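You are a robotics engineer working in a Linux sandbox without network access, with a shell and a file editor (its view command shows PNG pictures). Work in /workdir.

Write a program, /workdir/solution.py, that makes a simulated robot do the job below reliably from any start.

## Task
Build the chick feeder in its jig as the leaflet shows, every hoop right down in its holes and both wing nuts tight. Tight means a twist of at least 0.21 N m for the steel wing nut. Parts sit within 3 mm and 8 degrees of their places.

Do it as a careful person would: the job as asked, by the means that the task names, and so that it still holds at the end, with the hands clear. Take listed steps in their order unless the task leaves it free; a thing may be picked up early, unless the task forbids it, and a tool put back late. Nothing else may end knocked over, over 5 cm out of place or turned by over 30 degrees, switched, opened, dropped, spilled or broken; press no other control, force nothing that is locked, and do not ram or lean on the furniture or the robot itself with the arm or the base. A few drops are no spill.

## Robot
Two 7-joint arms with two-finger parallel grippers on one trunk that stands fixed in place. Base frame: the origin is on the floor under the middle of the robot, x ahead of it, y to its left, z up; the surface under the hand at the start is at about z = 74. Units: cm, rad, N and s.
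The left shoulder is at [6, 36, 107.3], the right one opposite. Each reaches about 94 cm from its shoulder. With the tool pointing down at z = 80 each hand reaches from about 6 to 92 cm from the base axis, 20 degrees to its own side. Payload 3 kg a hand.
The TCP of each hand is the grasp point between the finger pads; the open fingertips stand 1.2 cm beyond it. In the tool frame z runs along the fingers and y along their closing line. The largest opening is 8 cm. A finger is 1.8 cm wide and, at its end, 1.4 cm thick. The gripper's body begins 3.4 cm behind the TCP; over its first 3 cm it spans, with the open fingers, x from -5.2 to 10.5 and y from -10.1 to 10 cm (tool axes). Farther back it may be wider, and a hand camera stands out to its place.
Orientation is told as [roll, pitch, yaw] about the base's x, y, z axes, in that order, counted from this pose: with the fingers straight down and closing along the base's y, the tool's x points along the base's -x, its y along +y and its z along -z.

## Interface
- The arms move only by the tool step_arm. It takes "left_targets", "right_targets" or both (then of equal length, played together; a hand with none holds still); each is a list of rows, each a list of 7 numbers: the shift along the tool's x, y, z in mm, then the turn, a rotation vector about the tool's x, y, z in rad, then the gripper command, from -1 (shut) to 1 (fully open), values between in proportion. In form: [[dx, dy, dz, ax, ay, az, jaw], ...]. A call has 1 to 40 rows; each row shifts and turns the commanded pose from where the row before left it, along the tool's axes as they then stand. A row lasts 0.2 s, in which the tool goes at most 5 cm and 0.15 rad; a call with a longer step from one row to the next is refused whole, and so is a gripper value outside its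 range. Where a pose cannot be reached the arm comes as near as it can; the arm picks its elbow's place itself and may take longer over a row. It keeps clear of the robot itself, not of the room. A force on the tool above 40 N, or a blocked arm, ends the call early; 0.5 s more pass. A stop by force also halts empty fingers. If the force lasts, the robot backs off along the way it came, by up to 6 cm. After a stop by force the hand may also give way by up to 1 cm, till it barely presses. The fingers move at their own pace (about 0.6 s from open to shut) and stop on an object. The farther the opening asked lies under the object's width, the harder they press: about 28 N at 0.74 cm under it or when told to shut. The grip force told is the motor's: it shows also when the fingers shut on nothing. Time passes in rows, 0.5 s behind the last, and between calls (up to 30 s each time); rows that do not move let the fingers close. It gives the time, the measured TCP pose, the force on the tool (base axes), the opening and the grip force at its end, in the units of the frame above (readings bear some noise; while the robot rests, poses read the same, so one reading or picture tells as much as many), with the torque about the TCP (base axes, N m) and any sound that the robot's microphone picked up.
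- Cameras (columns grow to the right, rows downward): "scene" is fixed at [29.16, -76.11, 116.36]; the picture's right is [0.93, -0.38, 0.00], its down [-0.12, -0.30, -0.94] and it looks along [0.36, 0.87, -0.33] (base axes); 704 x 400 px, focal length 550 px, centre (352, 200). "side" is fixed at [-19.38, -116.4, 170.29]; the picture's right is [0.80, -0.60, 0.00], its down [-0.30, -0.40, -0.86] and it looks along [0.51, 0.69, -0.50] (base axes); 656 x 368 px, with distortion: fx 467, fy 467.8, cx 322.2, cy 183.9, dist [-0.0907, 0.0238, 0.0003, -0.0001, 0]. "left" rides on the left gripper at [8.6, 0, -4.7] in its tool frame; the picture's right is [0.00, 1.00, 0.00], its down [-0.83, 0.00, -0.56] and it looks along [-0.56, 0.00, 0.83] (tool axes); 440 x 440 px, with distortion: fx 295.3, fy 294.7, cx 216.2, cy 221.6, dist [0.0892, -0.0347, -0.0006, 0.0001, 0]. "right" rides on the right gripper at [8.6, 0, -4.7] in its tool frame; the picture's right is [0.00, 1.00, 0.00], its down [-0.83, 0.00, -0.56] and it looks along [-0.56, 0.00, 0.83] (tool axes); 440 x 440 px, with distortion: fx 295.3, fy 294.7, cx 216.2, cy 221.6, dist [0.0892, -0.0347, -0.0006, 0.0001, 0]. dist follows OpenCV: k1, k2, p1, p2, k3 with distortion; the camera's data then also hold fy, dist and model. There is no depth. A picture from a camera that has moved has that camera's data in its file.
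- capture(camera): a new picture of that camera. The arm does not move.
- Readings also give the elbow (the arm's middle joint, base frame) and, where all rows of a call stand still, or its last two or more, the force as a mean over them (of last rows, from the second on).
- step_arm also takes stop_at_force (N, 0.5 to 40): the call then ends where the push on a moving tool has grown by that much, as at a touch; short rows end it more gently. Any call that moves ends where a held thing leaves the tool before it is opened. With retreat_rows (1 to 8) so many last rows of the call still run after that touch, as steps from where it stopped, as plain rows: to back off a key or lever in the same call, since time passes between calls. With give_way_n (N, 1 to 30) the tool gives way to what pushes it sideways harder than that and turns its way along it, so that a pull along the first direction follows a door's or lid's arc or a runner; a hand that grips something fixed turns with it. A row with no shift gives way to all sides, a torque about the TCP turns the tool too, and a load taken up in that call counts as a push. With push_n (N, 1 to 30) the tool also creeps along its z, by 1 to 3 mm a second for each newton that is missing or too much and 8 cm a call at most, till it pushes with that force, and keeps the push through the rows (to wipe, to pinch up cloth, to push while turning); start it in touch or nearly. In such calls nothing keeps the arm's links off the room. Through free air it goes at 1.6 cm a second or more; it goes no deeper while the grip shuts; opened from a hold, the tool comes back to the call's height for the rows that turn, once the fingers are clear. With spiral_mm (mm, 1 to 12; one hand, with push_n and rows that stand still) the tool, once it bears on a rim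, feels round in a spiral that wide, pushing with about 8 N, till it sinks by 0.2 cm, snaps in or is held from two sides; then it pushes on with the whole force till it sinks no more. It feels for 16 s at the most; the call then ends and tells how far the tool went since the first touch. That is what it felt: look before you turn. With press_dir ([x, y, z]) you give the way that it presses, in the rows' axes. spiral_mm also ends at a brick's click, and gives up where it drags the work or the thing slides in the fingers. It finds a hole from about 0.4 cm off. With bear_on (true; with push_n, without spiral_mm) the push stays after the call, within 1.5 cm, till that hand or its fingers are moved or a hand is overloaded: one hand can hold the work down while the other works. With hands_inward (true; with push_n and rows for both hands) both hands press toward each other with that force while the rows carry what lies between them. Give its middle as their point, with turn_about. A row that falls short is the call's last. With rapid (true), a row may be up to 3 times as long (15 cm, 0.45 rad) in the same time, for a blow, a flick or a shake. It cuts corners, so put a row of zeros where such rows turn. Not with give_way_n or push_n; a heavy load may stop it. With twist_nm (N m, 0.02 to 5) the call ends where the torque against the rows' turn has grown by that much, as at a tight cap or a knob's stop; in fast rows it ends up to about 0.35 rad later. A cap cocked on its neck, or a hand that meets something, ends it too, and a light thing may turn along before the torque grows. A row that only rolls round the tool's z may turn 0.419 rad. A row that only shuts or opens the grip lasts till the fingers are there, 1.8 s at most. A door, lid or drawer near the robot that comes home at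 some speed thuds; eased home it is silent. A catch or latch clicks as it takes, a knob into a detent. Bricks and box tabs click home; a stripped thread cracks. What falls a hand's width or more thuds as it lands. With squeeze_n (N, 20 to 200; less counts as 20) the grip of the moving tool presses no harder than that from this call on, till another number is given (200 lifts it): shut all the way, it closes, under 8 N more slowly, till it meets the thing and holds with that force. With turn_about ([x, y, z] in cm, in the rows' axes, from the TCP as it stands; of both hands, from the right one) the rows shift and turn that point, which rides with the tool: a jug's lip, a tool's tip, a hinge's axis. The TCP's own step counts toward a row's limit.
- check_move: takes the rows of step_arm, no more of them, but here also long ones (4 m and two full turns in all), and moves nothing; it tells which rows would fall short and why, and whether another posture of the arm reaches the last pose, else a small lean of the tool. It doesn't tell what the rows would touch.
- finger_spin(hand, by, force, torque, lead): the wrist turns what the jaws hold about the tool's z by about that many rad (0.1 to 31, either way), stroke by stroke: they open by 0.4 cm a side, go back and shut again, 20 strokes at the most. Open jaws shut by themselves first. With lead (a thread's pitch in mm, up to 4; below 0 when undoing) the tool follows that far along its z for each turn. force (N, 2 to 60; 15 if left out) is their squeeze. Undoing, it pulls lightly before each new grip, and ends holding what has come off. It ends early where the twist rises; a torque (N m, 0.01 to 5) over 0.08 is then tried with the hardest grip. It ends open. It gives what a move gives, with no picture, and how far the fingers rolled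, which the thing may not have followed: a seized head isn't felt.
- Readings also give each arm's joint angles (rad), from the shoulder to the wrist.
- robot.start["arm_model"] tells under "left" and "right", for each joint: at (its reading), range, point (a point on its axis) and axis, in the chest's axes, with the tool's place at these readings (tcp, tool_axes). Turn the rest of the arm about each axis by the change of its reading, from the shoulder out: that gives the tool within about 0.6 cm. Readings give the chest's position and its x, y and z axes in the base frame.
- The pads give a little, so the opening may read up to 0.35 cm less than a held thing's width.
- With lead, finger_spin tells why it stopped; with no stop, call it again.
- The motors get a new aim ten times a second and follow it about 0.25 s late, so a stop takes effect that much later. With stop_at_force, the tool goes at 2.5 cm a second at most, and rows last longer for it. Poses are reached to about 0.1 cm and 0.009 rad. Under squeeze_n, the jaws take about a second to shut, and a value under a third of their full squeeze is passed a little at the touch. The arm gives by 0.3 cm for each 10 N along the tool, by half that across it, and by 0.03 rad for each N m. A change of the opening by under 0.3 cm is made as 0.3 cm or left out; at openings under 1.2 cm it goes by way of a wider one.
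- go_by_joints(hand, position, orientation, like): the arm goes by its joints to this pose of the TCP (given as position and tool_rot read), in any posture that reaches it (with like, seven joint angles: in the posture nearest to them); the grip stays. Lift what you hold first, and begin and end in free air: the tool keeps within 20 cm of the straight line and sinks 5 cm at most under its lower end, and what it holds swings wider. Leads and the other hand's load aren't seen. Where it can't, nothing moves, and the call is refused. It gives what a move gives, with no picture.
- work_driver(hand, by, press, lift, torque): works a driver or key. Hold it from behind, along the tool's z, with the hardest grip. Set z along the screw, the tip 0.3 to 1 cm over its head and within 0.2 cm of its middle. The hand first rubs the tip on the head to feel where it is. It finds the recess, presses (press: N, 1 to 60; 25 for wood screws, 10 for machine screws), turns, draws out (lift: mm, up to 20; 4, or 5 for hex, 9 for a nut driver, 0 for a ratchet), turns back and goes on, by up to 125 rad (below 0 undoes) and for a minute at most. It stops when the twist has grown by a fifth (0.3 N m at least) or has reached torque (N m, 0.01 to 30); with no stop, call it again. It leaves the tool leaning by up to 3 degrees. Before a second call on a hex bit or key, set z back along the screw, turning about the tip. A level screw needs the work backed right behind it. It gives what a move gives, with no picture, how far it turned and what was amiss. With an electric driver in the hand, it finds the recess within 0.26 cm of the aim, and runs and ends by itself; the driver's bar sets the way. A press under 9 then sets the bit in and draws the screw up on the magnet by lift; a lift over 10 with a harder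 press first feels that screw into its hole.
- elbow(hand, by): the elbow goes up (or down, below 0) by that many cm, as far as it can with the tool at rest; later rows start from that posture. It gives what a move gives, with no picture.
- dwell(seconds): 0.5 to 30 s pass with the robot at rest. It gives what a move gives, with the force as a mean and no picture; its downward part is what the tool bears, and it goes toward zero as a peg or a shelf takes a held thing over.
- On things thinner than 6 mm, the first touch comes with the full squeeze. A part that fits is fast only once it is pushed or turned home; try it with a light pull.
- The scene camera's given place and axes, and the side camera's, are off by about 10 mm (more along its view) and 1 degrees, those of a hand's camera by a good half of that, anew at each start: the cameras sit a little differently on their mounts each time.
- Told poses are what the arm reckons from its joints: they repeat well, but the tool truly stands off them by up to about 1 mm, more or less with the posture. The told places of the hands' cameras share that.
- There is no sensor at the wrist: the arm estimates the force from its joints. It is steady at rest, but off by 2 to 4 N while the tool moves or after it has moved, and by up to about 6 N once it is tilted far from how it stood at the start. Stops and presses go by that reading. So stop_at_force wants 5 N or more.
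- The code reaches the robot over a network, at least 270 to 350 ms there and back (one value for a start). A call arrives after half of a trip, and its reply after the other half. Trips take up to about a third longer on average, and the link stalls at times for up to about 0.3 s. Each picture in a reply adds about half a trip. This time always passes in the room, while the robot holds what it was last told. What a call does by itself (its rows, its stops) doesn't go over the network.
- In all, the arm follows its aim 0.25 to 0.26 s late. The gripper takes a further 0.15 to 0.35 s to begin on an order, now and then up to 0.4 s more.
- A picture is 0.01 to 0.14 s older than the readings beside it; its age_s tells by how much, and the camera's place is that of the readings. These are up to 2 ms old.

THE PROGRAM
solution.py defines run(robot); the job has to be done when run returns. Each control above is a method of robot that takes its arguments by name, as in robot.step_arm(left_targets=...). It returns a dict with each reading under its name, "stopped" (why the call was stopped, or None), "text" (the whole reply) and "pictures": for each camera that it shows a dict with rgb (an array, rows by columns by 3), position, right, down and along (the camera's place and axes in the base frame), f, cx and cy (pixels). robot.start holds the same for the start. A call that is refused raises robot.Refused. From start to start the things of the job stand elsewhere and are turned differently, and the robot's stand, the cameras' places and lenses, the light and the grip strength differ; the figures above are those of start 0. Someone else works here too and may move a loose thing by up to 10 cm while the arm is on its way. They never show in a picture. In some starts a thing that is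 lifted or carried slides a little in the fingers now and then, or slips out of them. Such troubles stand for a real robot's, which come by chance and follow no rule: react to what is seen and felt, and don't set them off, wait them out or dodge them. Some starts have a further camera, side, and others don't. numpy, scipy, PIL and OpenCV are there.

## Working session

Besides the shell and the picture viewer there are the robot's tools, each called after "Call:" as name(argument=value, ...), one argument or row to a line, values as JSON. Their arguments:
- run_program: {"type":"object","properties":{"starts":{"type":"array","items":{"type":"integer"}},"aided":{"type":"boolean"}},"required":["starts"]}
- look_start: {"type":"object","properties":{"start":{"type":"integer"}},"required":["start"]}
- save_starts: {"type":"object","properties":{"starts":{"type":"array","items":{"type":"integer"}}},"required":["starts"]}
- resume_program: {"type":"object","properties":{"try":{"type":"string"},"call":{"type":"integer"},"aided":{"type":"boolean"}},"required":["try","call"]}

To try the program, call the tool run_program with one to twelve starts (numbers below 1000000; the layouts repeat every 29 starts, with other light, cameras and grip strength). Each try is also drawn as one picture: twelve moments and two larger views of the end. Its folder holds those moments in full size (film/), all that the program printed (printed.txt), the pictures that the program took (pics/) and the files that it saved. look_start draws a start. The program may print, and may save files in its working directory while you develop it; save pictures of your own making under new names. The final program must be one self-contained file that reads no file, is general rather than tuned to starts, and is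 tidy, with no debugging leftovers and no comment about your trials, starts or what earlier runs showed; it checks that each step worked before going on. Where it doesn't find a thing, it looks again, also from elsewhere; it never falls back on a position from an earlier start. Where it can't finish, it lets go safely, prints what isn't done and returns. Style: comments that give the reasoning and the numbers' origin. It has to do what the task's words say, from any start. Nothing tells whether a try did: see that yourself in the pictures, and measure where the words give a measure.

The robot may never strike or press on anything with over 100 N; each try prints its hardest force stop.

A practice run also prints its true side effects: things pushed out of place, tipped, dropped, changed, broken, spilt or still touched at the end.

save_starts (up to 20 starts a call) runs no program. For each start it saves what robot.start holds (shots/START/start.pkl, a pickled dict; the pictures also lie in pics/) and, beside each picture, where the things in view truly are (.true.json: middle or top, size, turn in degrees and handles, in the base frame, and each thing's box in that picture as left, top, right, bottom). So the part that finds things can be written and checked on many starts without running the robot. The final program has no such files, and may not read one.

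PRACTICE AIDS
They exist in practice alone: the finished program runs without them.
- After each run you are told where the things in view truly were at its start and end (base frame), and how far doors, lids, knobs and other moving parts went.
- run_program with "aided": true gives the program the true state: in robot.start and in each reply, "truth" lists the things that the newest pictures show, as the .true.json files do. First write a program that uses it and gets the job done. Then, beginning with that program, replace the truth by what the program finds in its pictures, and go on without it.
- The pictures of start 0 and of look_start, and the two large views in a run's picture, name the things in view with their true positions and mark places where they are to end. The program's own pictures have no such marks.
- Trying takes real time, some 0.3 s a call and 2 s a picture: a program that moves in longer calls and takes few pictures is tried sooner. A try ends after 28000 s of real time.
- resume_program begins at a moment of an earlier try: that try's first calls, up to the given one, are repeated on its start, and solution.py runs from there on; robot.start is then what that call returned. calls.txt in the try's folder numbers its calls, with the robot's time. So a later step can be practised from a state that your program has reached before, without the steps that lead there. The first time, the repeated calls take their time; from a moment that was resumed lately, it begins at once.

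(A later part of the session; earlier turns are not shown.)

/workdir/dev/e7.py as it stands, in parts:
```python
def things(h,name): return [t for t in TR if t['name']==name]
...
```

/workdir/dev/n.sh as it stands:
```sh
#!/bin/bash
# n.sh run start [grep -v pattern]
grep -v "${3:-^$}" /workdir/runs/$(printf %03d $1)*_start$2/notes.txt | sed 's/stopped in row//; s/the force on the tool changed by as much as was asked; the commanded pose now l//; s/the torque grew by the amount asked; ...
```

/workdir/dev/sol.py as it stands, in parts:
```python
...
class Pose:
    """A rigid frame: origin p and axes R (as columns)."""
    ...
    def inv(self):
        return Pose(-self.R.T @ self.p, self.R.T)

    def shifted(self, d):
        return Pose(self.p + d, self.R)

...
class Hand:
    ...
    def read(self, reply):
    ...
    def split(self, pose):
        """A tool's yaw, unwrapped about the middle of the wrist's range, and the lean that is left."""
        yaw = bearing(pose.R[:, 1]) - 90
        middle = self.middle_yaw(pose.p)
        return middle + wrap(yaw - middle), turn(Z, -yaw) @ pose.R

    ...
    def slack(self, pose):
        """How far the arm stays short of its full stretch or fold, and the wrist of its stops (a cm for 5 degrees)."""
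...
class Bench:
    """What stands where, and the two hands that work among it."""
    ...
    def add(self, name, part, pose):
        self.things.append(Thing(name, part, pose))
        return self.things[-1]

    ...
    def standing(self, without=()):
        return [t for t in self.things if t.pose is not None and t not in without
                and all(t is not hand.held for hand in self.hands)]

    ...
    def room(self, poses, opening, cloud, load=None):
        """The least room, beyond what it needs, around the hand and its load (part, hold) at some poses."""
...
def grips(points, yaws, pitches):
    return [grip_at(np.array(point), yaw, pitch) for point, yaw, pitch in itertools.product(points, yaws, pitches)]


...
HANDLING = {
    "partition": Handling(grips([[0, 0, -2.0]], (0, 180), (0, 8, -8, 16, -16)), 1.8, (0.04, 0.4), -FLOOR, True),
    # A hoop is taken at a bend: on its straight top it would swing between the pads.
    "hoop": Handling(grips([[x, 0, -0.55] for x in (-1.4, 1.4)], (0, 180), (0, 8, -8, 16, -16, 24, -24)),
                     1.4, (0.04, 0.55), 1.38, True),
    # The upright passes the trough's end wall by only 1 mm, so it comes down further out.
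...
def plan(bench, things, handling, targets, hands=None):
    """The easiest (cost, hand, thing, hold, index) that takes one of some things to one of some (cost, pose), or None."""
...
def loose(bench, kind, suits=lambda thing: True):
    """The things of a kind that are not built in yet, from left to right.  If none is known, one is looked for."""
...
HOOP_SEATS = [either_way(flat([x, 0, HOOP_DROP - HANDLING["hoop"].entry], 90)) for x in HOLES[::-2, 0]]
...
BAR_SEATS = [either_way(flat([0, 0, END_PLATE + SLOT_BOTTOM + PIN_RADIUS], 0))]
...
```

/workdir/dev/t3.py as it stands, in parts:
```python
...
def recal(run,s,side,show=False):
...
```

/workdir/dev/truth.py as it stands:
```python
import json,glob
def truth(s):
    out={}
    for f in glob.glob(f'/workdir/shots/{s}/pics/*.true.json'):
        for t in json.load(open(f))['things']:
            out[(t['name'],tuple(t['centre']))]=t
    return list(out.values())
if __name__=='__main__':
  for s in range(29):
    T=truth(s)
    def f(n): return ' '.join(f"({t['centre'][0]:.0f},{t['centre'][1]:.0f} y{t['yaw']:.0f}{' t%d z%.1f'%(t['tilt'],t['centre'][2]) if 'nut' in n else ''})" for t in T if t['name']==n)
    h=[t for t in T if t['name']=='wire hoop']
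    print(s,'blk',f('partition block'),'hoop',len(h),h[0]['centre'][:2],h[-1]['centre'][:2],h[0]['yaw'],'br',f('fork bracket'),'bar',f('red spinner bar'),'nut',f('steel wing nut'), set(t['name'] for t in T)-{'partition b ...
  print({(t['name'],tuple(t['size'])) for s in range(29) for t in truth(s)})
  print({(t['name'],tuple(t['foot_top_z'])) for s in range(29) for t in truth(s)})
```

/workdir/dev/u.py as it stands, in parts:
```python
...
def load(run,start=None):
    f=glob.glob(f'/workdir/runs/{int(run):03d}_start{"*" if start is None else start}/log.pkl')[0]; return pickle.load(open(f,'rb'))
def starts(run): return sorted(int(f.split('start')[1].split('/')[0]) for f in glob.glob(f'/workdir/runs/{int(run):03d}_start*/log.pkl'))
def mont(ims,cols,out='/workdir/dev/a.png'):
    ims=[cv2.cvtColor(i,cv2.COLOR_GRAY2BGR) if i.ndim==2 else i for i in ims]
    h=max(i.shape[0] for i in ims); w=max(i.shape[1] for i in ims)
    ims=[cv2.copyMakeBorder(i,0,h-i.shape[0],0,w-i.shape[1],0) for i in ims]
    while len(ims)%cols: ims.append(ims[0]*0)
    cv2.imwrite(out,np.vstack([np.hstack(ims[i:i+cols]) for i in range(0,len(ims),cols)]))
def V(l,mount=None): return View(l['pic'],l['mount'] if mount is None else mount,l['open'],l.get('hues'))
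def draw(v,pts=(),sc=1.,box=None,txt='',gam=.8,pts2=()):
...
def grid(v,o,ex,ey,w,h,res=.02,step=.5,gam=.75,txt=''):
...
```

View /workdir/dev/a.png

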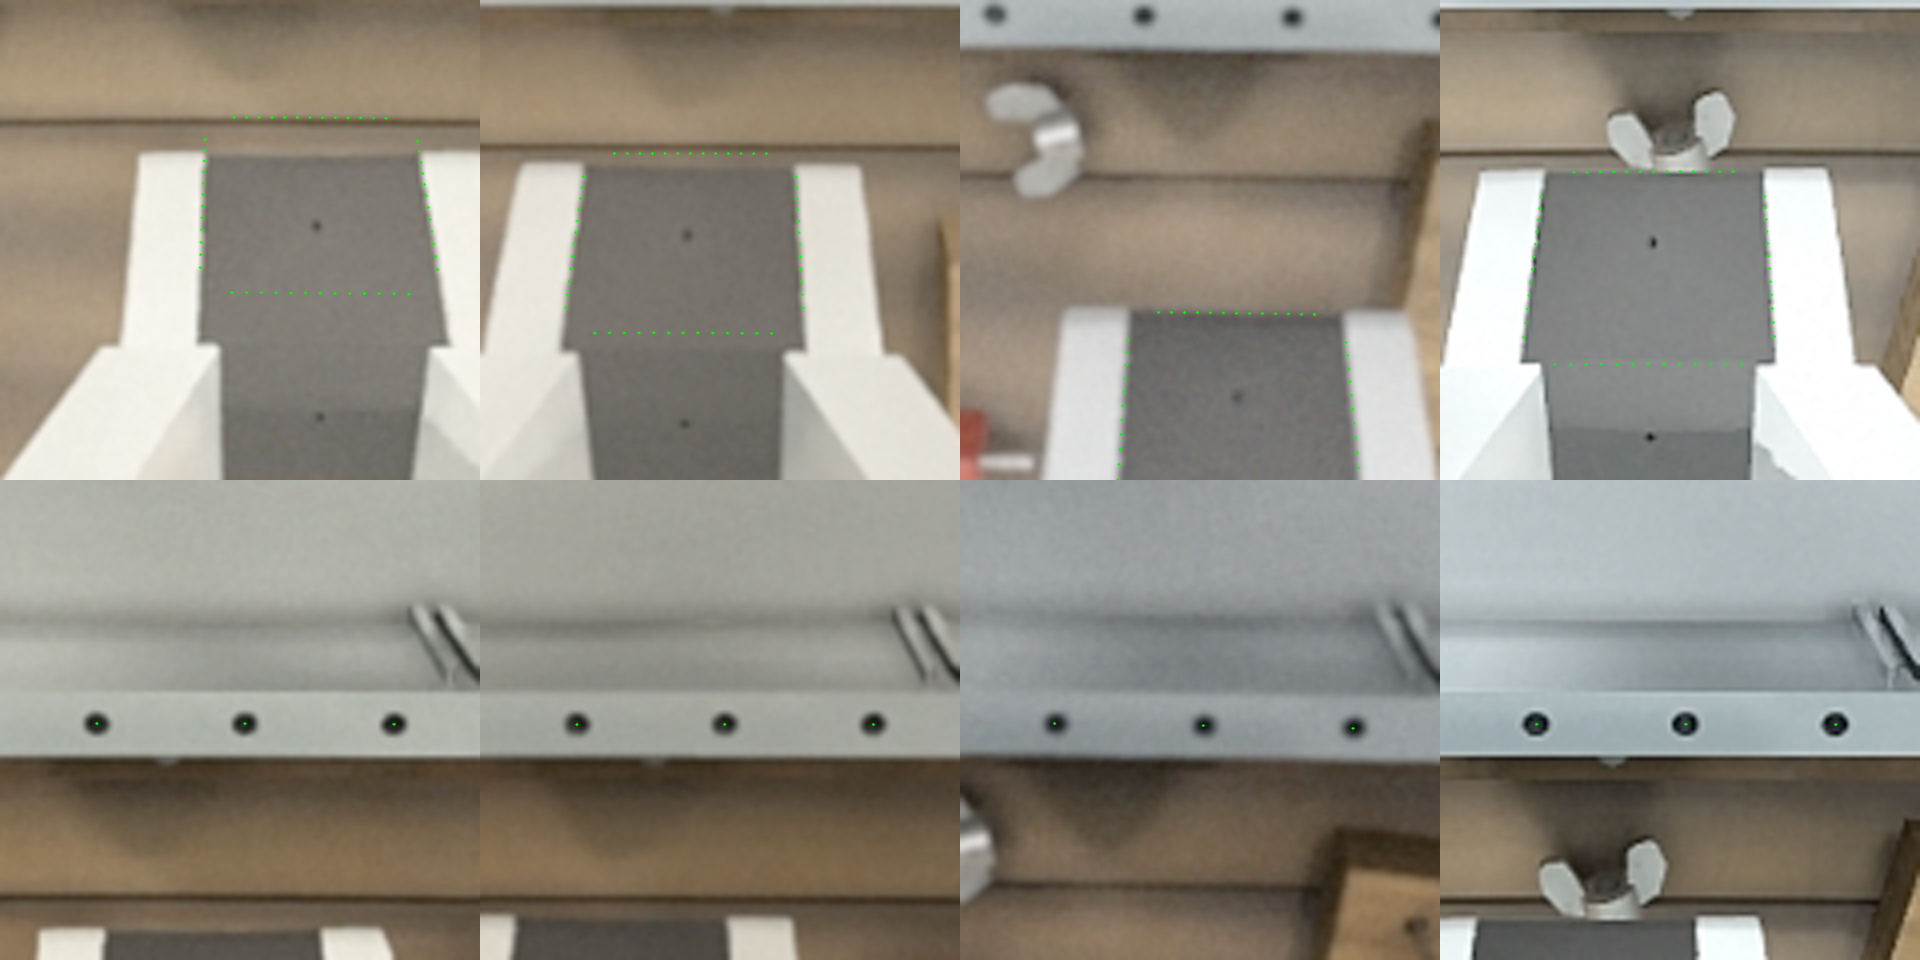

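```bash
cd /workdir && cat dev/plannuts.py | head -40; cat >> dev/u.py <<'EOF'
class FakeRobot:
    class Refused(Exception): pass
    start=pickle.load(open('/workdir/shots/0/start.pkl','rb'))
def marks(run,s): return pickle.load(open(glob.glob(f'/workdir/runs/{int(run):03d}*_start{s}/marks.pkl')[0],'rb'))
def bench_of(S):
    _pq=lambda P: None if P is None else Pose(*P)
    B=Bench(FakeRobot()); B.height=S['height']
    for n,p,P,_,seat,tight in S['things']: t=B.add(n,getattr(sol,p),_pq(P)); t.seat=_pq(seat)
    for t,row in zip(B.things,S['things']): t.holder=None if row[3] is None else B.things[row[3]]
    B.trough=next(t for t in B.things if t.name=='trough')
    for h,d in zip(B.hands,S['hands']):
        h.mount=np.array(d['mount']); h.trough=_pq(d['trough']); h.hues=[np.array(x) for x in d['hues']]; h.aim=h.pose=_pq(d['aim']); h.jaw=d['jaw']
        h.held=None if d['held'] is None else B.things[d['held']]; h.hold=_pq(d['hold'])
    return B
def why(B,h,tool,opening,without=()):
    rooms={f'{t.name}':round(B.room([tool.shifted(r*Z) for r in (0,2,5)],opening,t.pose(t.part.cloud)),2) for t in sorted(B.standing(without),key=lambda t:-B.room([tool.shifted(r*Z) for r in (0,2,5)],opening,t.pose(t.part.cloud)))}
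    return 'slack %.1f %.1f'%(h.slack(tool),h.slack(tool.shifted(7*Z))),{k:float(v) for k,v in rooms.items() if v<0.9}
EOF
cat > dev/t1.py <<'EOF'
from u import *
for s,kind,seats in ((100,'hoop',HOOP_SEATS[7]),(111,'hoop',HOOP_SEATS[6]),(106,'bar',BAR_SEATS[0]),(109,'bar',BAR_SEATS[0]),(110,'bar',BAR_SEATS[0])):
    B=bench_of(marks(30,s)[-1]); H=HANDLING[kind]
    th=loose(B,kind)[0]; print('==',s,th.pose.p,B.trough.pose.p,[(t.name,t.pose.p.round(0),round(t.pose.yaw)) for t in B.things if t.name in('leaflet','bracket')])
    if kind=='hoop':
        c,h,_,hold,i=plan(B,[th],H,[(0,B.trough.pose@x) for x in seats]); print(c,h.side,why(B,h,B.trough.pose@seats[i]@hold.inv(),1.4,[th]))
    else:
        for c,hold in H.grips[::3]:
            tool=th.pose@hold.inv(); h=B.right
            print(tool.p.round(0),round(h.split(tool)[0]),why(B,h,tool,3,[th]),[why(B,h,B.trough.pose@x@hold.inv(),3,[th]) for x in seats])
EOF
cd dev && python3 t1.py
```

```text
from sv import *
import sol,time
class Stop(Exception): pass
def fake_study(B,nut):
    pose=nut.pose; rest=resting(turn(Z,-pose.yaw)@pose.R); nut.pose=flat(at_height(pose(BETWEEN_TIPS),74),pose.yaw)@rest; return rest
out=[]
def fake_pick(B,h,nut,hold,handling): NUTS[0]=nut; out.append(h.side[0]+('M' if len(handling.grips)>1 else 'U'))
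def fake_set(B,h,target,o):
    n=NUTS[0]; tilt=np.degrees(np.arccos(target.R[2,2]))
    n.pose=flat(at_height(target(BETWEEN_TIPS),74),target.yaw)@(STANDING if tilt<45 else ASKEW[0])
NUTS=[None]
sol.study_nut=fake_study; sol.pick=fake_pick; sol.set_down=fake_set
def nt(t):
    if t.startswith('plan nut'): w=t.split(); out.append(w[4]+t[t.index('['):t.index(']')-5].replace(' ','')+'p'+t.split('pitch ')[1].replace(' yaw ','y').replace(' -> ','>'))
sol.note=nt
for s in map(int,sys.argv[1:]):
    B=start_bench(s)
    nuts=sorted([t for t in B.things if t.name=='nut'],key=lambda t:-t.pose.p[1]); t0=time.time()
    for h,n in zip(B.hands,nuts): out.append(str(stand_up(B,n,h))[0]+' |')
    print(s,' '.join(out),'%.0fs'%(time.time()-t0)); out.clear()
== 100 [76.079  6.096 80.217] [59.017 -1.938 79.329] [('leaflet', array([85.,  2., 74.]), -88), ('bracket', array([ 47., -19.,  74.]), 66), ('bracket', array([ 70., -19.,  74.]), 42)]
2.3691356323078914 left ('slack 10.3 10.3', {'hoop': 0.28})
== 111 [77.624 -1.514 80.157] [59.105 -7.105 79.304] [('leaflet', array([ 85., -10.,  74.]), -90), ('bracket', array([ 64., -35.,  74.]), 57), ('bracket', array([ 49., -25.,  74.]), -54)]
4.554630488899378 right ('slack 10.6 12.4', {'hoop': 0.34})
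== 106 [ 79.747 -11.827  74.86 ] [59.092 -1.93  79.375] [('leaflet', array([84., -2., 74.]), -90), ('bracket', array([59., 15., 76.]), 90), ('bracket', array([ 59., -18.,  76.]), -90)]
[ 80. -16.  75.] 90 ('slack 3.5 4.3', {'leaflet': -1.76}) [('slack 14.6 16.2', {}), ('slack -2.2 -2.2', {})]
[ 80. -18.  75.] 90 ('slack 3.9 4.6', {'leaflet': -1.76}) [('slack 14.5 16.1', {}), ('slack -2.4 -2.4', {})]
[ 80. -19.  75.] 90 ('slack 4.2 5.0', {'leaflet': -1.76}) [('slack 14.3 16.0', {}), ('slack -2.6 -2.6', {})]
[ 80. -21.  75.] 90 ('slack 4.5 5.3', {'leaflet': -1.76}) [('slack 14.2 15.9', {}), ('slack -2.8 -2.8', {})]
[80. -7. 75.] -90 ('slack 0.7 0.7', {'leaflet': -1.76}) [('slack -2.2 -2.2', {}), ('slack 14.6 16.2', {})]
[80. -6. 75.] -90 ('slack 0.2 0.5', {'leaflet': -1.76}) [('slack -2.4 -2.4', {}), ('slack 14.5 16.1', {})]
[80. -4. 75.] -90 ('slack -0.4 0.3', {'leaflet': -1.76}) [('slack -2.6 -2.6', {}), ('slack 14.3 16.0', {})]
[80. -3. 75.] -90 ('slack -1.0 -0.3', {'leaflet': -1.76}) [('slack -2.8 -2.8', {}), ('slack 14.2 15.9', {})]
== 109 [ 81.286 -28.93   74.877] [ 59.086 -12.036  79.414] [('leaflet', array([ 85., -16.,  74.]), -89), ('bracket', array([59.,  5., 76.]), 90), ('bracket', array([ 59., -29.,  76.]), -90)]
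[ 82. -33.  75.] 93 ('slack 4.2 5.0', {'leaflet': -1.89}) [('slack 13.9 15.6', {}), ('slack -0.7 -0.7', {})]
[ 82. -35.  75.] 93 ('slack 4.2 4.9', {'leaflet': -1.94}) [('slack 13.8 15.6', {}), ('slack -0.9 -0.9', {})]
[ 82. -36.  75.] 93 ('slack 4.1 4.9', {'leaflet': -1.99}) [('slack 13.7 15.5', {}), ('slack -1.1 -1.1', {})]
[ 82. -38.  75.] 93 ('slack 4.0 4.7', {'leaflet': -1.99}) [('slack 13.6 15.5', {}), ('slack -1.4 -1.4', {})]
[ 81. -24.  75.] -87 ('slack 3.9 3.9', {'leaflet': -1.76}) [('slack -0.7 -0.7', {}), ('slack 13.9 15.6', {})]
[ 81. -23.  75.] -87 ('slack 3.7 3.7', {'leaflet': -1.76}) [('slack -0.9 -0.9', {}), ('slack 13.8 15.6', {})]
[ 81. -21.  75.] -87 ('slack 3.5 3.5', {'leaflet': -1.76}) [('slack -1.1 -1.1', {}), ('slack 13.7 15.5', {})]
[ 81. -20.  75.] -87 ('slack 3.3 3.3', {'leaflet': -1.76}) [('slack -1.4 -1.4', {}), ('slack 13.6 15.5', {})]
== 110 [ 77.944 -27.816  74.877] [ 59.019 -11.977  79.339] [('leaflet', array([ 85., -17.,  74.]), -89), ('bracket', array([59.,  5., 75.]), 90), ('bracket', array([ 59., -29.,  75.]), -90)]
[ 78. -32.  75.] 90 ('slack 7.7 8.5', {'leaflet': -0.62}) [('slack 13.8 15.6', {}), ('slack -0.7 -0.7', {})]
[ 78. -34.  75.] 90 ('slack 7.8 8.6', {'leaflet': -0.62}) [('slack 13.8 15.5', {}), ('slack -0.9 -0.9', {})]
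[ 78. -35.  75.] 90 ('slack 7.8 8.6', {'leaflet': -0.62}) [('slack 13.7 15.5', {}), ('slack -1.2 -1.2', {})]
[ 78. -37.  75.] 90 ('slack 7.8 8.6', {'leaflet': -0.62}) [('slack 13.6 15.4', {}), ('slack -1.4 -1.4', {})]
[ 78. -23.  75.] -90 ('slack 3.0 3.0', {'leaflet': -0.77}) [('slack -0.7 -0.7', {}), ('slack 13.8 15.6', {})]
[ 78. -22.  75.] -90 ('slack 2.8 2.8', {'leaflet': -0.8}) [('slack -0.9 -0.9', {}), ('slack 13.8 15.5', {})]
[ 78. -20.  75.] -90 ('slack 2.5 2.5', {'leaflet': -0.83}) [('slack -1.2 -1.2', {}), ('slack 13.7 15.5', {})]
[ 78. -19.  75.] -90 ('slack 2.3 2.3', {'leaflet': -0.87}) [('slack -1.4 -1.4', {}), ('slack 13.6 15.4', {})]
```

```bash
cd /workdir && for s in 103 106 110; do echo == $s; dev/n.sh 30 $s 'trough\|STOP' | awk '/tighten/{buf=""} {buf=buf"\n"$0} END{print buf}' | grep 'tip\|drawn\|inspect hoop' | python3 -c "
import sys,re
row=[]
for l in sys.stdin:
    if 'inspect' in l:
        m=re.search(r'hoop (\S+) \[([^\]]*)\] \[([^\]]*)\].*, (\d+)\)',l); v=m[2].split(); row.append('%s:%s(%s)'%(m[1][1:],v[1],m[4]))
        if len(row)==8: print(' '.join(row)); row=[]
    elif 'tip' in l: print('  ',l.strip()[9:90],end='')
    else: print(l.strip()[12:80])
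" | tail -22; done
```

```text
== 103
    tip right 9.8 -0.59 touch [-0.021  0.028  0.044] [ 0.2 -1.  -1.4]  drawn [0.039 1.068 0.054] [-2.2 -1.9  7.2]
    tip right -9.8 -0.70 touch [-0.048 -0.022  0.034] [-0.4 -1.8 -0.4]  drawn [0.012 0.948 0.054] [-2.1 -1.6  5.9]
    tip right -7.0 -0.66 touch [0.012 0.028 0.034] [ 0.  -1.  -0.6]  drawn [0.082 1.018 0.054] [-1.8 -3.1  6.2]
    tip right -4.2 -0.70 touch [ 0.053 -0.012  0.044] [-0.2 -1.1  0.1]  drawn [0.053 0.998 0.054] [ 0.1 -2.6  5.1]
    tip right -1.4 -0.77 touch [-0.036  0.038  0.024] [ 0.7 -0.5 -0.1]  drawn [0.004 1.038 0.064] [-0.3 -3.   5. ]
.85:-0.4(3) .84:-0.38(4) .83:0.23(3) .86:-0.68(8) .79:-0.28(3) .89:-0.39(4) .87:-0.35(3) .89:-0.29(4)
    tip right 1.4 0.40 touch [-0.044  0.079  0.084] [ 1.7 -1.7  1.2]  drawn [ 0.016 -0.811  0.054] [-1.7 -0.4  7.1]
    tip right 4.2 0.38 touch [-0.029  0.069  0.074] [ 0.  -1.5 -0.8]  drawn [-0.009 -0.841  0.044] [-2.4 -0.6  4.5]
    tip right 9.8 0.68 touch [0.079 0.009 0.034] [ 0.  -2.5  1. ]  drawn [ 0.099 -0.821  0.074] [-0.3 -0.5  4.6]
    tip right -7.0 0.39 touch [-0.048 -0.021  0.084] [ 0.  -0.3  0.2]  drawn [ 0.002 -0.851  0.064] [-1.9 -0.1  5.9]
.88:0.56(8) .83:0.64(8) .84:0.23(3) .84:0.19(2) .84:-0.28(3) .82:0.44(5) .86:-0.26(3) .89:-0.28(4)
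    tip right 1.4 -0.56 touch [0.034 0.002 0.031] [ 1.  -1.3  0.2]  drawn [0.054 0.952 0.041] [-0.5 -1.6  4.9]
    tip right 4.2 -0.64 touch [-0.042  0.032  0.041] [ 1.6  0.3 -0.7]  drawn [-0.002  1.052  0.051] [-3.1 -2.6  7.2]
    tip right -7.0 -0.44 touch [0.04  0.022 0.091] [-1.1 -2.2  0. ]  drawn [0.06  1.052 0.061] [-1.  -2.5  4.8]
.84:-0.39(3) .82:-0.67(8) .85:0.24(4) .85:0.19(2) .81:-0.3(3) .91:-0.63(8) .86:-0.35(3) .90:-0.3(4)
    tip right 1.4 0.39 touch [-0.065  0.023  0.08 ] [-0.2 -1.7 -0.4]  drawn [-0.015 -0.897  0.05 ] [-3.1 -0.6  4.4]
    tip right 4.2 0.67 touch [0.04  0.063 0.01 ] [ 0.3 -1.   0.2]  drawn [ 0.04  -0.857  0.05 ] [-1.9 -0.6  6.3]
    tip right -7.0 0.63 touch [0.031 0.033 0.03 ] [-0.2 -2.8 -0.7]  drawn [ 0.041 -0.967  0.07 ] [-0.3 -0.4  5.4]
.87:0.52(8) .83:0.21(3) .83:0.22(4) .85:0.18(2) .80:-0.3(3) .80:0.33(3) .85:-0.27(3) .90:-0.29(4)
    tip right 1.4 -0.52 touch [-0.04  -0.006  0.011] [-0.1 -1.6  1.6]  drawn [0.01  0.984 0.051] [-1.6 -3.6  5.3]
.85:-0.42(3) .83:0.24(3) .81:0.23(4) .84:0.18(2) .83:-0.31(3) .87:0.32(3) .87:-0.36(3) .89:-0.33(4)
    tip right 1.4 0.42 touch [0.082 0.011 0.106] [-0.3 -1.   0.2]  drawn [ 0.092 -0.989  0.046] [-3.3 -2.3  4.6]
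== 106
.81:-0.61(8) .81:-0.64(8) .81:-0.63(8) .80:-0.65(8) .82:-0.61(8) .93:-0.65(8) .85:-0.64(8) .87:-0.58(8)
    tip right 1.4 0.61 touch [-0.009  0.033  0.019] [-2.8  0.8  1.2]  drawn [ 0.011 -0.877  0.039] [-2.7 -1.4  7.3]
    tip right 4.2 0.64 touch [0.029 0.003 0.019] [-1.8 -2.1  1. ]  drawn [ 0.059 -0.937  0.029] [-0.1 -0.9  5.6]
    tip right 7.0 0.63 touch [ 0.086 -0.107  0.019] [-1.  -0.5  0.8]  drawn [ 0.086 -1.027  0.039] [-0.6 -1.   4.9]
    tip right 9.8 0.65 touch [-0.007 -0.027  0.009] [ 0.2 -1.3  0.2]  drawn [ 0.013 -0.947  0.029] [-1.5 -1.2  5.5]
    tip right -9.8 0.61 touch [-0.038  0.083  0.009] [ 0.2 -0.5 -0.3]  drawn [ 0.002 -0.747  0.049] [-3.5  0.8  6.3]
    tip right -7.0 0.65 touch [ 0.009  0.043 -0.001] [-2.1 -2.   1.1]  drawn [ 0.019 -0.847  0.039] [-0.8  0.4  5.1]
    tip right -4.2 0.64 touch [-0.054  0.043  0.009] [-1.4 -1.9  1.9]  drawn [-0.044 -0.837  0.039] [-2.4 -0.3  6.2]
    tip right -1.4 0.58 touch [ 0.034  0.003 -0.001] [-2.4 -1.2  0.7]  drawn [ 0.064 -0.877  0.029] [-2.5 -0.9  6.7]
.80:0.21(2) .82:0.22(3) .86:0.25(3) .84:0.25(3) .76:0.39(2) .85:0.26(3) .85:0.29(2) .82:0.36(3)
    tip right -9.8 -0.39 touch [-0.02   0.022  0.049] [-1.2 -2.3 -0.5]  drawn [ 0.04   0.962 -0.041] [-1.7 -2.5  7.2]
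    tip right -1.4 -0.36 touch [0.018 0.092 0.029] [-1.3 -0.9 -0.3]  drawn [ 0.068  0.972 -0.021] [-2.2 -0.7  3.9]
.79:0.22(2) .82:0.23(3) .85:0.26(3) .84:0.26(3) .87:-0.66(8) .87:0.28(3) .85:0.26(2) .88:-0.61(8)
    tip right -9.8 0.66 touch [ 0.02   0.064 -0.014] [-3.  -1.6  1.3]  drawn [ 0.07  -0.886  0.036] [-2.5 -0.2  5.9]
    tip right -1.4 0.61 touch [-0.07  -0.076 -0.014] [-1.2 -2.2  0.4]  drawn [-0.09  -0.936  0.006] [-0.2 -1.3  6.8]
.80:0.22(2) .82:0.26(3) .85:0.28(3) .78:0.28(3) .87:0.31(3) .87:0.3(3) .87:0.29(2) .84:0.37(3)
    tip right -1.4 -0.37 touch [ 0.06  -0.023  0.026] [-1.7 -0.9  0.8]  drawn [ 0.1    1.017 -0.034] [-1.4 -1.3  6.1]
.79:0.11(2) .81:0.11(3) .80:0.18(3) .84:0.21(3) .80:0.28(3) .84:0.31(3) .84:0.26(3) .88:-0.59(8)
    tip right -1.4 0.59 touch [-0.005  0.031  0.02 ] [-2.8 -0.8  1.1]  drawn [-0.005 -0.849  0.03 ] [ 1.2 -0.7  6. ]
.91:0.37(2) .85:0.2(3) .76:-0.01(3) .81:0.29(3) .83:0.3(3) .85:0.27(3) .86:0.24(3) .83:0.31(2)
    tip right 1.4 -0.37 touch [0.048 0.04  0.055] [-2.7  0.   1.4]  drawn [ 0.088  0.94  -0.025] [-0.8  0.1  4.2]
== 110
.92:0.6(8) .88:-0.64(8) .85:-0.72(8) .89:-0.71(8) .80:-0.61(8) .86:-0.6(8) .84:0.67(8) .88:-0.53(8)
    tip right 1.4 -0.60 touch [ 0.077 -0.045 -0.011] [-3.3  0.2  0.2]  drawn [0.067 0.875 0.039] [-1.6 -0.4  7. ]
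    tip right 4.2 0.64 touch [ 0.033  0.015 -0.011] [-0.6  0.3  0.2]  drawn [ 0.023 -0.935  0.019] [-1.5  0.8  6.5]
    tip right 7.0 0.72 touch [-0.01  -0.015 -0.011] [-1.5 -1.1  0. ]  drawn [-0.01  -0.895  0.029] [-1.6  0.2  6.8]
    tip right 9.8 0.71 touch [-0.063  0.045 -0.001] [-1.7 -1.4  0.8]  drawn [-0.033 -0.865  0.039] [-3.5 -0.3  6.1]
    tip right -9.8 0.61 touch [-0.013 -0.015  0.009] [-0.6 -0.3  1.2]  drawn [-0.003 -1.015  0.019] [-1.7  0.2  5.4]
    tip right -7.0 0.60 touch [-0.026 -0.025 -0.011] [-0.9 -1.5  0.4]  drawn [-0.026 -0.855  0.019] [-2.7  0.4  6.2]
    tip right -4.2 -0.67 touch [-0.008 -0.005 -0.001] [-0.1 -0.3  0. ]  drawn [0.042 1.015 0.029] [-1.9  0.3  6.5]
    tip right -1.4 0.53 touch [-0.002  0.035 -0.001] [-2.5 -0.7  0.5]  drawn [-0.002 -0.835  0.029] [-1.4 -1.   5.4]
.89:-0.35(3) .90:0.22(3) .89:0.2(3) .84:0.26(3) .84:0.37(3) .87:0.15(1) .88:-0.21(3) .87:0.36(3)
    tip right -9.8 -0.37 touch [0.008 0.009 0.063] [-0.6  0.1 -0.1]  drawn [0.028 0.989 0.023] [-4.4 -0.7  6.8]
.92:-0.34(3) .89:0.22(3) .84:0.02(3) .82:0.3(3) .76:-0.61(8) .85:0.17(1) .87:-0.21(3) .84:0.38(3)
    tip right -9.8 0.61 touch [-0.058 -0.04  -0.006] [-1.7  0.7 -0.7]  drawn [-0.058 -0.88   0.044] [-2.7  1.1  5.9]
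    tip right -1.4 -0.38 touch [-0.043  0.04   0.064] [-2.7  0.3  0.7]  drawn [0.047 1.03  0.004] [-2.  -0.3  4.6]
.90:-0.35(3) .89:0.21(3) .84:0.03(3) .86:0.27(3) .84:0.26(2) .85:0.16(1) .90:-0.24(3) .89:-0.58(8)
    tip right -1.4 0.58 touch [0.017 0.035 0.006] [-1.  -0.8  0.1]  drawn [ 0.037 -0.935  0.036] [-0.9 -0.5  5.2]
.90:-0.35(3) .90:0.21(3) .83:0.03(3) .82:0.2(3) .83:0.26(2) .84:0.17(1) .90:-0.21(3) .86:0.39(3)
    tip right -1.4 -0.39 touch [-0.005  0.062  0.039] [-1.5 -0.4  0.6]  drawn [ 0.035  1.092 -0.041] [-3.9  0.1  6.8]
.88:-0.35(3) .87:0.21(3) .90:0.19(3) .84:0.29(3) .81:0.26(2) .87:0.17(1) .89:-0.22(3) .88:-0.55(8)
    tip right -1.4 0.55 touch [0.051 0.027 0.001] [-1.3  0.   1.4]  drawn [ 0.031 -0.923  0.061] [-1.4  0.2  5.2]
```

```bash
cd /workdir && cat > dev/t1.py <<'EOF'
import glob,re,numpy as np
rows=[]
for f in glob.glob('/workdir/runs/02[89]*/notes.txt')+glob.glob('/workdir/runs/030*/notes.txt'):
    L=open(f).read().split('\n'); k=max([i for i,l in enumerate(L) if 'tighten' in l],default=-1 if '/02' in f else len(L))
    for l in L[k+1:]:
        m=re.search(r'inspect hoop (\S+) \[([^\]]*)\] \[([^\]]*)\].*, (\d+)\)',l)
        if m:
            v=np.array(m[2].split(),float); r=np.array(m[3].split(),float); rows.append((int(m[4]),abs(v[1]),-r[0]*np.sign(v[1]),float(m[1])))
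R=np.array(rows)
for t in range(9):
    x=R[R[:,0]==t]
    if len(x): print(t,len(x),'off',np.percentile(x[:,1],[0,5,50,95,100]).round(2),'tilt',np.percentile(x[:,2],[0,5,50,95,100]).round(1),'sum',np.percentile(x[:,1]/.65+x[:,2]/7.7,[0,5,50,95,100]).round(2))
EOF
python3 dev/t1.py
cat > dev/t1.py <<'EOF'
from t3 import *
shots,T,m,view,pads=recal(30,102,'left')
view.rgb=np.median([v.rgb for v,_ in shots],axis=0).astype(np.uint8)
tool=shots[1][1]
L=load(30,102)
l=[l for l in L if l['side']=='right' and l['tag']=='look_at_work'][8]; v=V(l)
ll=[x for x in L if x['side']=='left' and abs(x['t']-l['t'])<3][0]; tl=Pose(ll['p'],ll['R'])
print(ll['open'], tl.inv()(v.cam.p))
mont([grid(view,tool([1.1,0,-1]),tool.R[:,1],tool.R[:,2],8,5,.012),grid(v,tl([0,0,-1]),tl.R[:,1],tl.R[:,2],8,6,.012),draw(v,sc=1.4)],3)
EOF
cd dev; python3 t1.py
```

```text
1 14 off [0.04 0.1  0.17 0.21 0.25] tilt [0.4 0.4 0.8 2.4 2.5] sum [0.13 0.21 0.37 0.61 0.63]
2 48 off [0.06 0.09 0.22 0.34 0.39] tilt [0.1 0.8 2.1 3.8 4.3] sum [0.12 0.29 0.6  0.96 1.16]
3 95 off [0.01 0.14 0.27 0.37 0.42] tilt [-1.5  1.   2.5  4.3  4.8] sum [-0.16  0.38  0.74  1.1   1.2 ]
4 12 off [0.22 0.23 0.3  0.38 0.39] tilt [1.9 2.  3.  4.5 4.5] sum [0.61 0.61 0.85 1.16 1.18]
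5 1 off [0.44 0.44 0.44 0.44 0.44] tilt [4.3 4.3 4.3 4.3 4.3] sum [1.24 1.24 1.24 1.24 1.24]
8 86 off [0.46 0.53 0.63 0.82 0.85] tilt [4.  6.1 7.2 8.6 9.3] sum [1.23 1.63 1.89 2.26 2.46]
102 l [15, 16, 0, 0, 16, 0, 15] [15, 16, 12, 13, 16, 14, 15] z 0.10 0.08 -0.07 err 0.11 0.12 0.14 [0.26 0.51 0.08] [ 0.84 -0.13  0.15] nopad [ 0.23  0.51 -0.07]Traceback (most recent call last):
  File "/workdir/dev/t1.py", line 7, in <module>
    ll=[x for x in L if x['side']=='left' and abs(x['t']-l['t'])<3][0]; tl=Pose(ll['p'],ll['R'])
       ~~~~~~~~~~~~~~~~~~~~~~~~~~~~~~~~~~~~~~~~~~~~~~~~~~~~~~~~~~~~^^^
IndexError: list index out of range
```

View /workdir/dev/a.png

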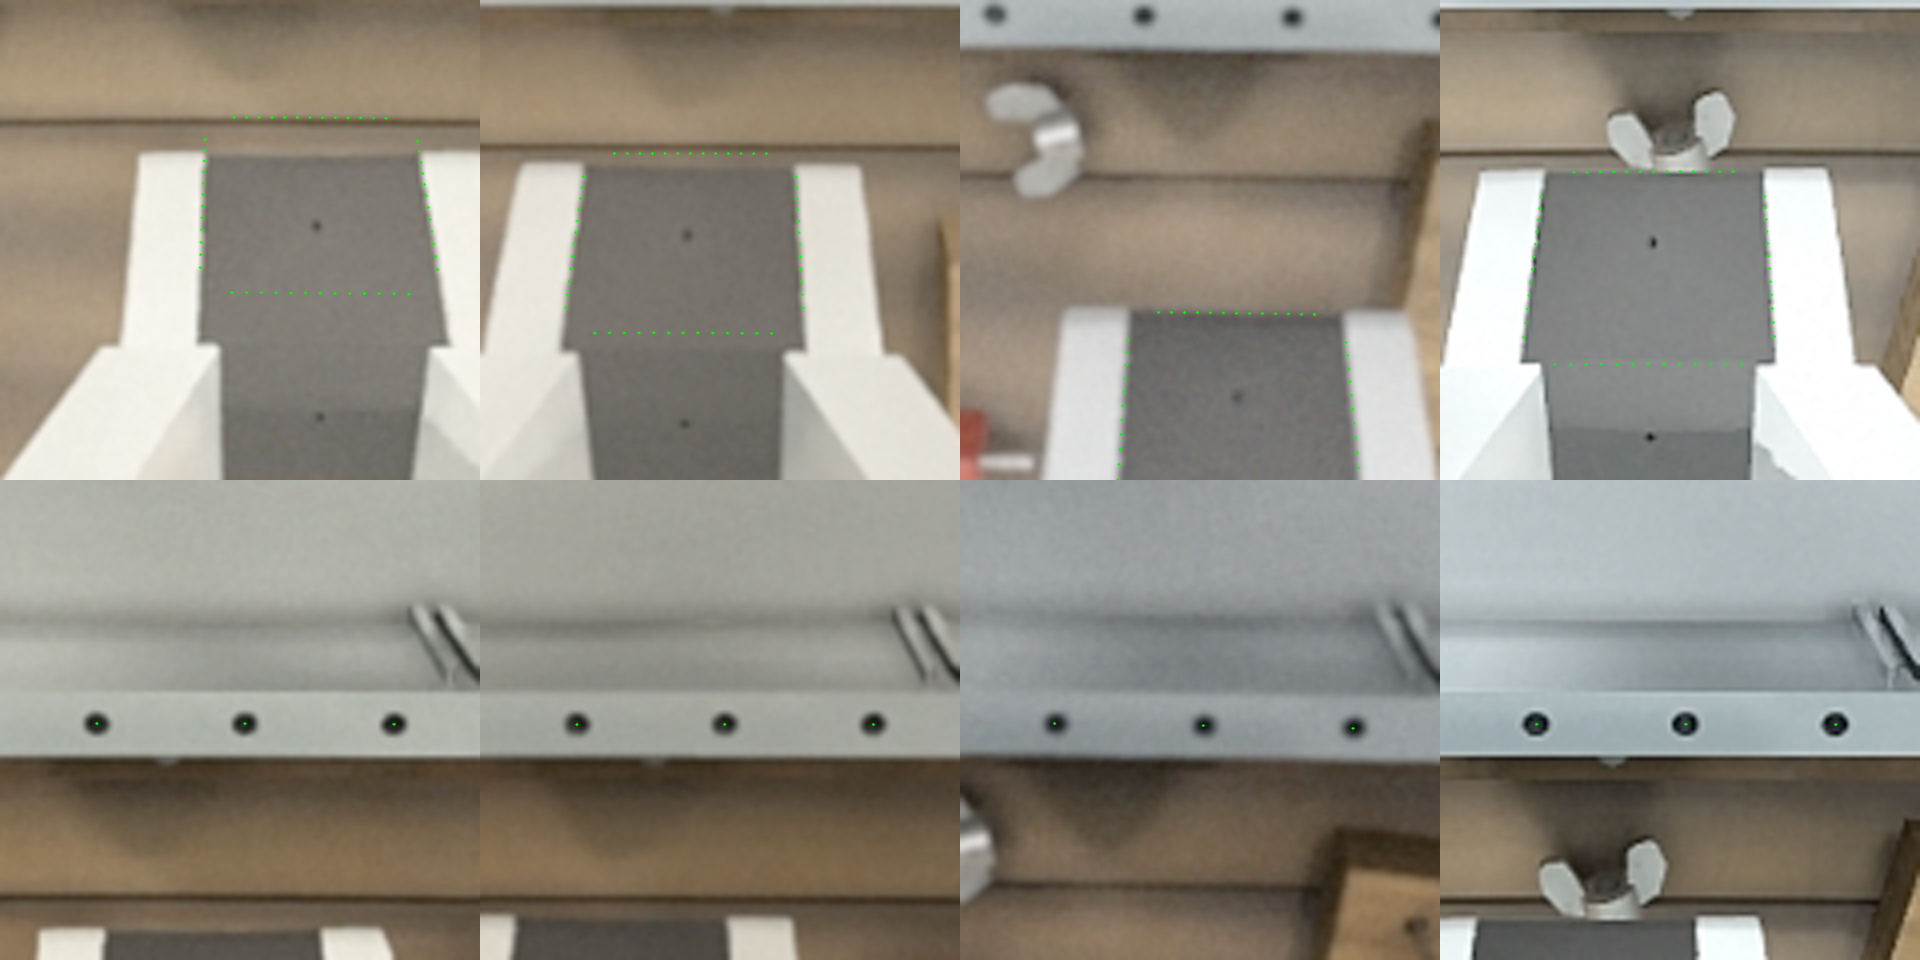

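```bash
cd /workdir && cat > dev/t1.py <<'EOF'
from t3 import *
shots,T,m,view,pads=recal(30,102,'left')
view.rgb=np.median([v.rgb for v,_ in shots],axis=0).astype(np.uint8)
tool=shots[1][1]
L=load(30,102)
idx=[i for i,l in enumerate(L) if l['side']=='right' and l['tag']=='look_at_work' and L[i-1]['side']=='left' and L[i-1]['hold']][8]
l=L[idx]; ll=L[idx-1]; v=V(l); tl=Pose(ll['p'],ll['R'])
print(ll['open'], tl.inv()(v.cam.p))
mont([grid(view,tool([1.1,0,-1]),tool.R[:,1],tool.R[:,2],8,5,.012),grid(v,tl([0,0,-1]),tl.R[:,1],tl.R[:,2],8,6,.012),draw(v,sc=1.2)],3)
EOF
cd dev; python3 t1.py
```

```text
102 l [15, 16, 0, 0, 16, 0, 15] [15, 16, 12, 13, 16, 14, 15] z 0.10 0.08 -0.07 err 0.11 0.12 0.14 [0.26 0.51 0.08] [ 0.84 -0.13  0.15] nopad [ 0.23  0.51 -0.07]
0.27 [ 15.275 -16.409  -5.436]
```

View /workdir/dev/a.png

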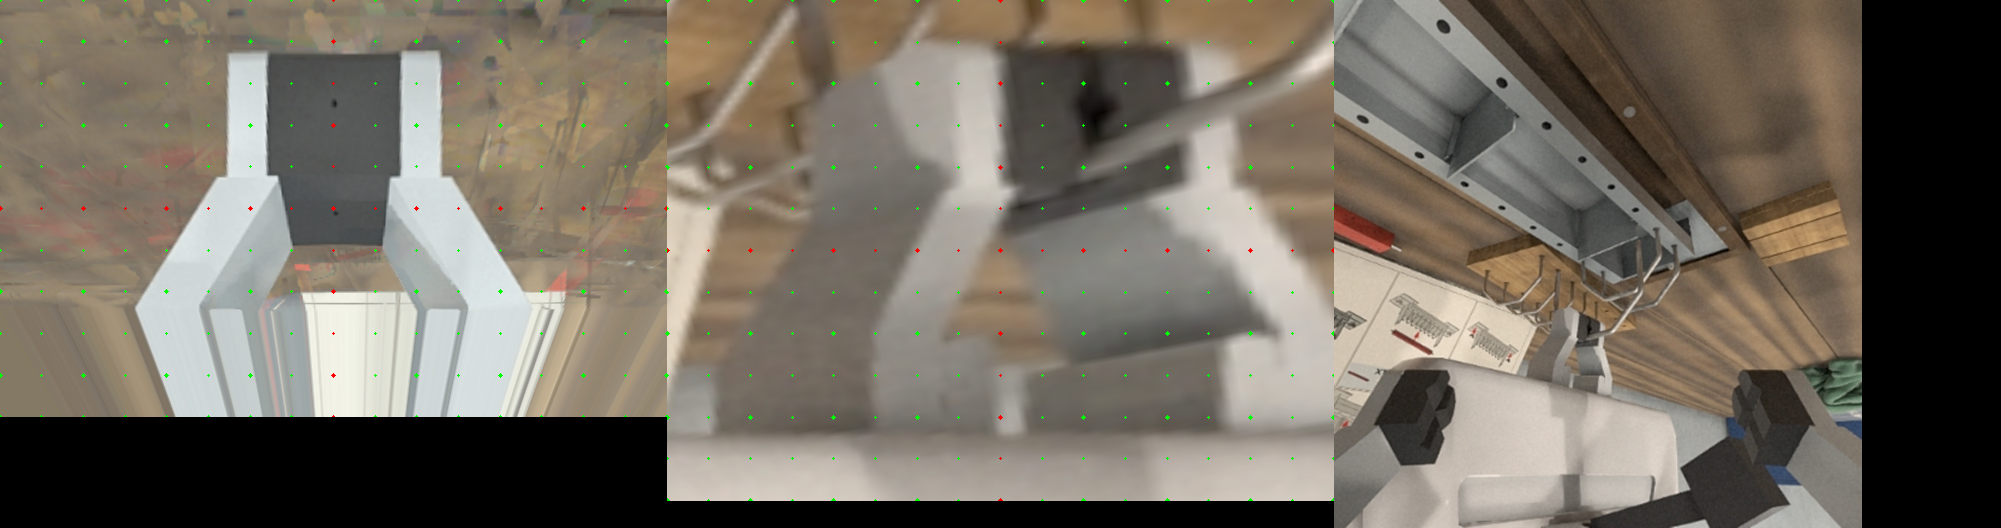

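```bash
cd /workdir && cat > dev/t1.py <<'EOF'
from u import *
import collections
for run in (26,30):
  for s in starts(run):
    L=load(run,s); ev={}
    for i,l in enumerate(L):
        for t in l['truth'] or []:
            if 'hoop' in t['name'] and 77<t['centre'][2]<77.7 and t['tilt']>4:
                ev.setdefault(round(t['centre'][1]/3.2),(i,l['tag'],int(l['t']),t['centre'][1],t['tilt']))
    print(run,s,list(ev.values()))
EOF
cd dev; python3 t1.py; cd ..; W=200 dev/n.sh 30 101 trough | grep -B8 -A6 MISHAP; W=200 dev/n.sh 30 110 trough | grep -B6 -A6 MISHAP;  W=200 dev/n.sh 30 103 trough | grep -B8 -A8 MISHAP; W=200 dev/n.sh 30 107 trough | grep -B5 -A5 'seemed'
```

```text
26 0 []
26 1 []
26 2 []
26 3 []
26 4 []
26 5 []
26 6 []
26 7 []
26 8 []
26 9 []
26 10 []
26 11 []
30 100 []
30 101 []
30 102 []
30 103 []
30 104 [(120, 'look_at_work', 702, -1.7, 13), (140, 'overview', 785, 0.4, 13)]
30 105 []
30 106 []
30 107 []
30 108 []
30 109 []
30 110 []
30 111 []
 286 #46 refit nut 0.79 85 moved [ 0.02 -0.02 -0.03] 0.5
 290 #46 STOP  10 (right hand): the force on the tool changed by as much as was asked; the commanded pose now  [ 49.69 -28.06  75.23] F[ 0.4 -2.2 -1.2]
 290 #46 ground -0.08 [ 0.4 -2.2 -1.2]
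 292 #46 grip 2.86
 314 #48 study [0.96, 0.77, 0.47, 0.37, 0.36, 0.37, 0.44, 0.46, 0.49, 0.5]
 314 #48   right [ 50.6 -28.7  75. ] [0. 0. 1.]
 314 #48 plan partition left 0.9 [66.7 33.4 79.6] pitch 0 yaw -28
 330 #50 refit partition 0.41 74 moved [ 0.36 -0.12 -0.02] 0.6
 330 #50 MISHAP the partition is not where it was [66.673 33.373 79.614]
 336 #52 plan partition left 0.9 [67.6 35.4 79.6] pitch 0 yaw -28
 341 #54 refit partition 1.00 88 moved [-0.06 -0.05 -0.03] 0.2
 347 #55 refit partition 0.97 34 moved [-0. -0. -0.] 0.1
 349 #55 grip 0.17
 361 #57 hold partition 0.82 [-0.01  0.    0.06] [-0.   0.4 -0. ]
 364 #59 hold partition 0.77 [ 0.04  0.01 -0.05] [-0.  1. -0.]
 153 #31 study [1.01, 0.82, 0.41, 0.39, 0.34, 0.34, 0.39, 0.41, 0.49, 0.41]
 153 #31   right [ 39.9 -13.2  75. ] [0. 0. 1.]
 162 #33 study [0.55, 0.52, 1.01, 0.84, 0.89, 0.99, 0.99, 0.85, 0.72, 0.69]
 162 #33   right [ 69.1 -25.4  74.7] [0.02 1.   0.  ]
 162 #33 plan nut move right 5.9 1 to [ 40. -27.  75.] 1 pitch 8 yaw 165 -> 90
 176 #35 refit nut 0.15 119 moved [0.07 0.07 0.  ] 1.1
 176 #35 MISHAP the nut is not where it was [ 68.139 -25.126  74.705]
 193 #39 study [0.51, 0.51, 0.94, 0.71, 1.01, 0.94, 0.67, 0.78, 0.62, 0.61]
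 193 #39   right [ 74.  -16.6  74.6] [0.32 0.95 0.  ]
 193 #39 plan nut move right 6.1 960 to [41. -0. 75.] -90 pitch 0 yaw 124 -> -45
 216 #41 refit nut 0.89 118 moved [ 0.01  0.01 -0.06] 1.1
 222 #42 refit nut 0.90 76 moved [-0.    0.02 -0.03] 0.0
 225 #42 STOP  11 (right hand): the force on the tool changed by as much as was asked; the commanded pose now  [ 74.15 -16.36  75.24] F[-1.1 -1.3  0.6]
1187 #160   right [ 40.4 -14.1  74.7] [0.32 0.95 0.  ]
1187 #160 plan nut move right 2.9 1 to [ 40. -13.  75.] 16 pitch 0 yaw -44 -> 90
1197 #162 refit nut 0.84 120 moved [-0.04  0.   -0.  ] 1.3
1205 #163 refit nut 0.84 91 moved [ 0.02  0.   -0.02] 0.8
1209 #163 STOP  11 (right hand): the force on the tool changed by as much as was asked; the commanded pose now  [ 40.03 -13.86  75.24] F[-1.3  0.1 -0.1]
1209 #163 ground -0.11 [-1.3  0.1 -0.1]
1211 #163 STOP  1 (right hand): the held thing left the tool; the commanded pose is now the measured one [ 40.14 -13.81  75.68] F[ 0.6 -0.5 -1.8]
1211 #163 grip 0.0
1213 #163 MISHAP the nut was not between the jaws [ 41.098 -14.815  74.659]
1225 #167 study [0.52, 0.53, 0.94, 0.7, 0.58, 0.61, 0.99, 0.82, 0.57, 0.55]
1225 #167   right [ 45.4 -17.1  74.6] [-0.32  0.95  0.  ]
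1225 #167 plan nut move right 3.8 1 to [ 40. -20.  75.] -16 pitch 0 yaw 148 -> 90
1232 #169 refit nut 0.86 120 moved [ 0.02 -0.01 -0.03] 1.1
1239 #170 refit nut 0.84 92 moved [ 0.    0.03 -0.01] 0.8
1242 #170 STOP  11 (right hand): the force on the tool changed by as much as was asked; the commanded pose now  [ 45.76 -17.38  75.25] F[ 0.9 -1.5  0.1]
1242 #170 ground -0.07 [ 0.9 -1.5  0.1]
1244 #170 grip 2.88
 235 #43 grip 2.81
 238 #43 STOP  3 (left hand): the held thing left the tool; the commanded pose is now the measured one [47.6   7.36 77.6 ] F[-0.4 -0.5  0.9]
 238 #43 MISHAP the nut slipped out of the jaws [46.245  7.239 76.69 ]
 259 #49 study [0.12, 0.08, 0.01, 0.01, -0.0, 0.0, -0.02, 0.04, -0.03, -0.02]
 259 #49   left [48.6  8.4 74.9] [0. 0. 1.]
 259 #49 MISHAP the nut is not where it seemed to be [45.445  6.839 73.998]
 274 #53 study [0.97, 0.95, 0.4, 0.42, 0.4, 0.45, 0.45, 0.4, 0.48, 0.51]
 274 #53   left [50.8  8.5 74.9] [0. 0. 1.]
 274 #53 plan nut move left 2.2 960 to [45. 21. 74.] -45 pitch 0 yaw 5 -> -45
 294 #55 refit nut 0.90 80 moved [-0.05 -0.01 -0.06] 0.0
 299 #56 refit nut 0.92 99 moved [-0.    0.01 -0.02] 0.1
```

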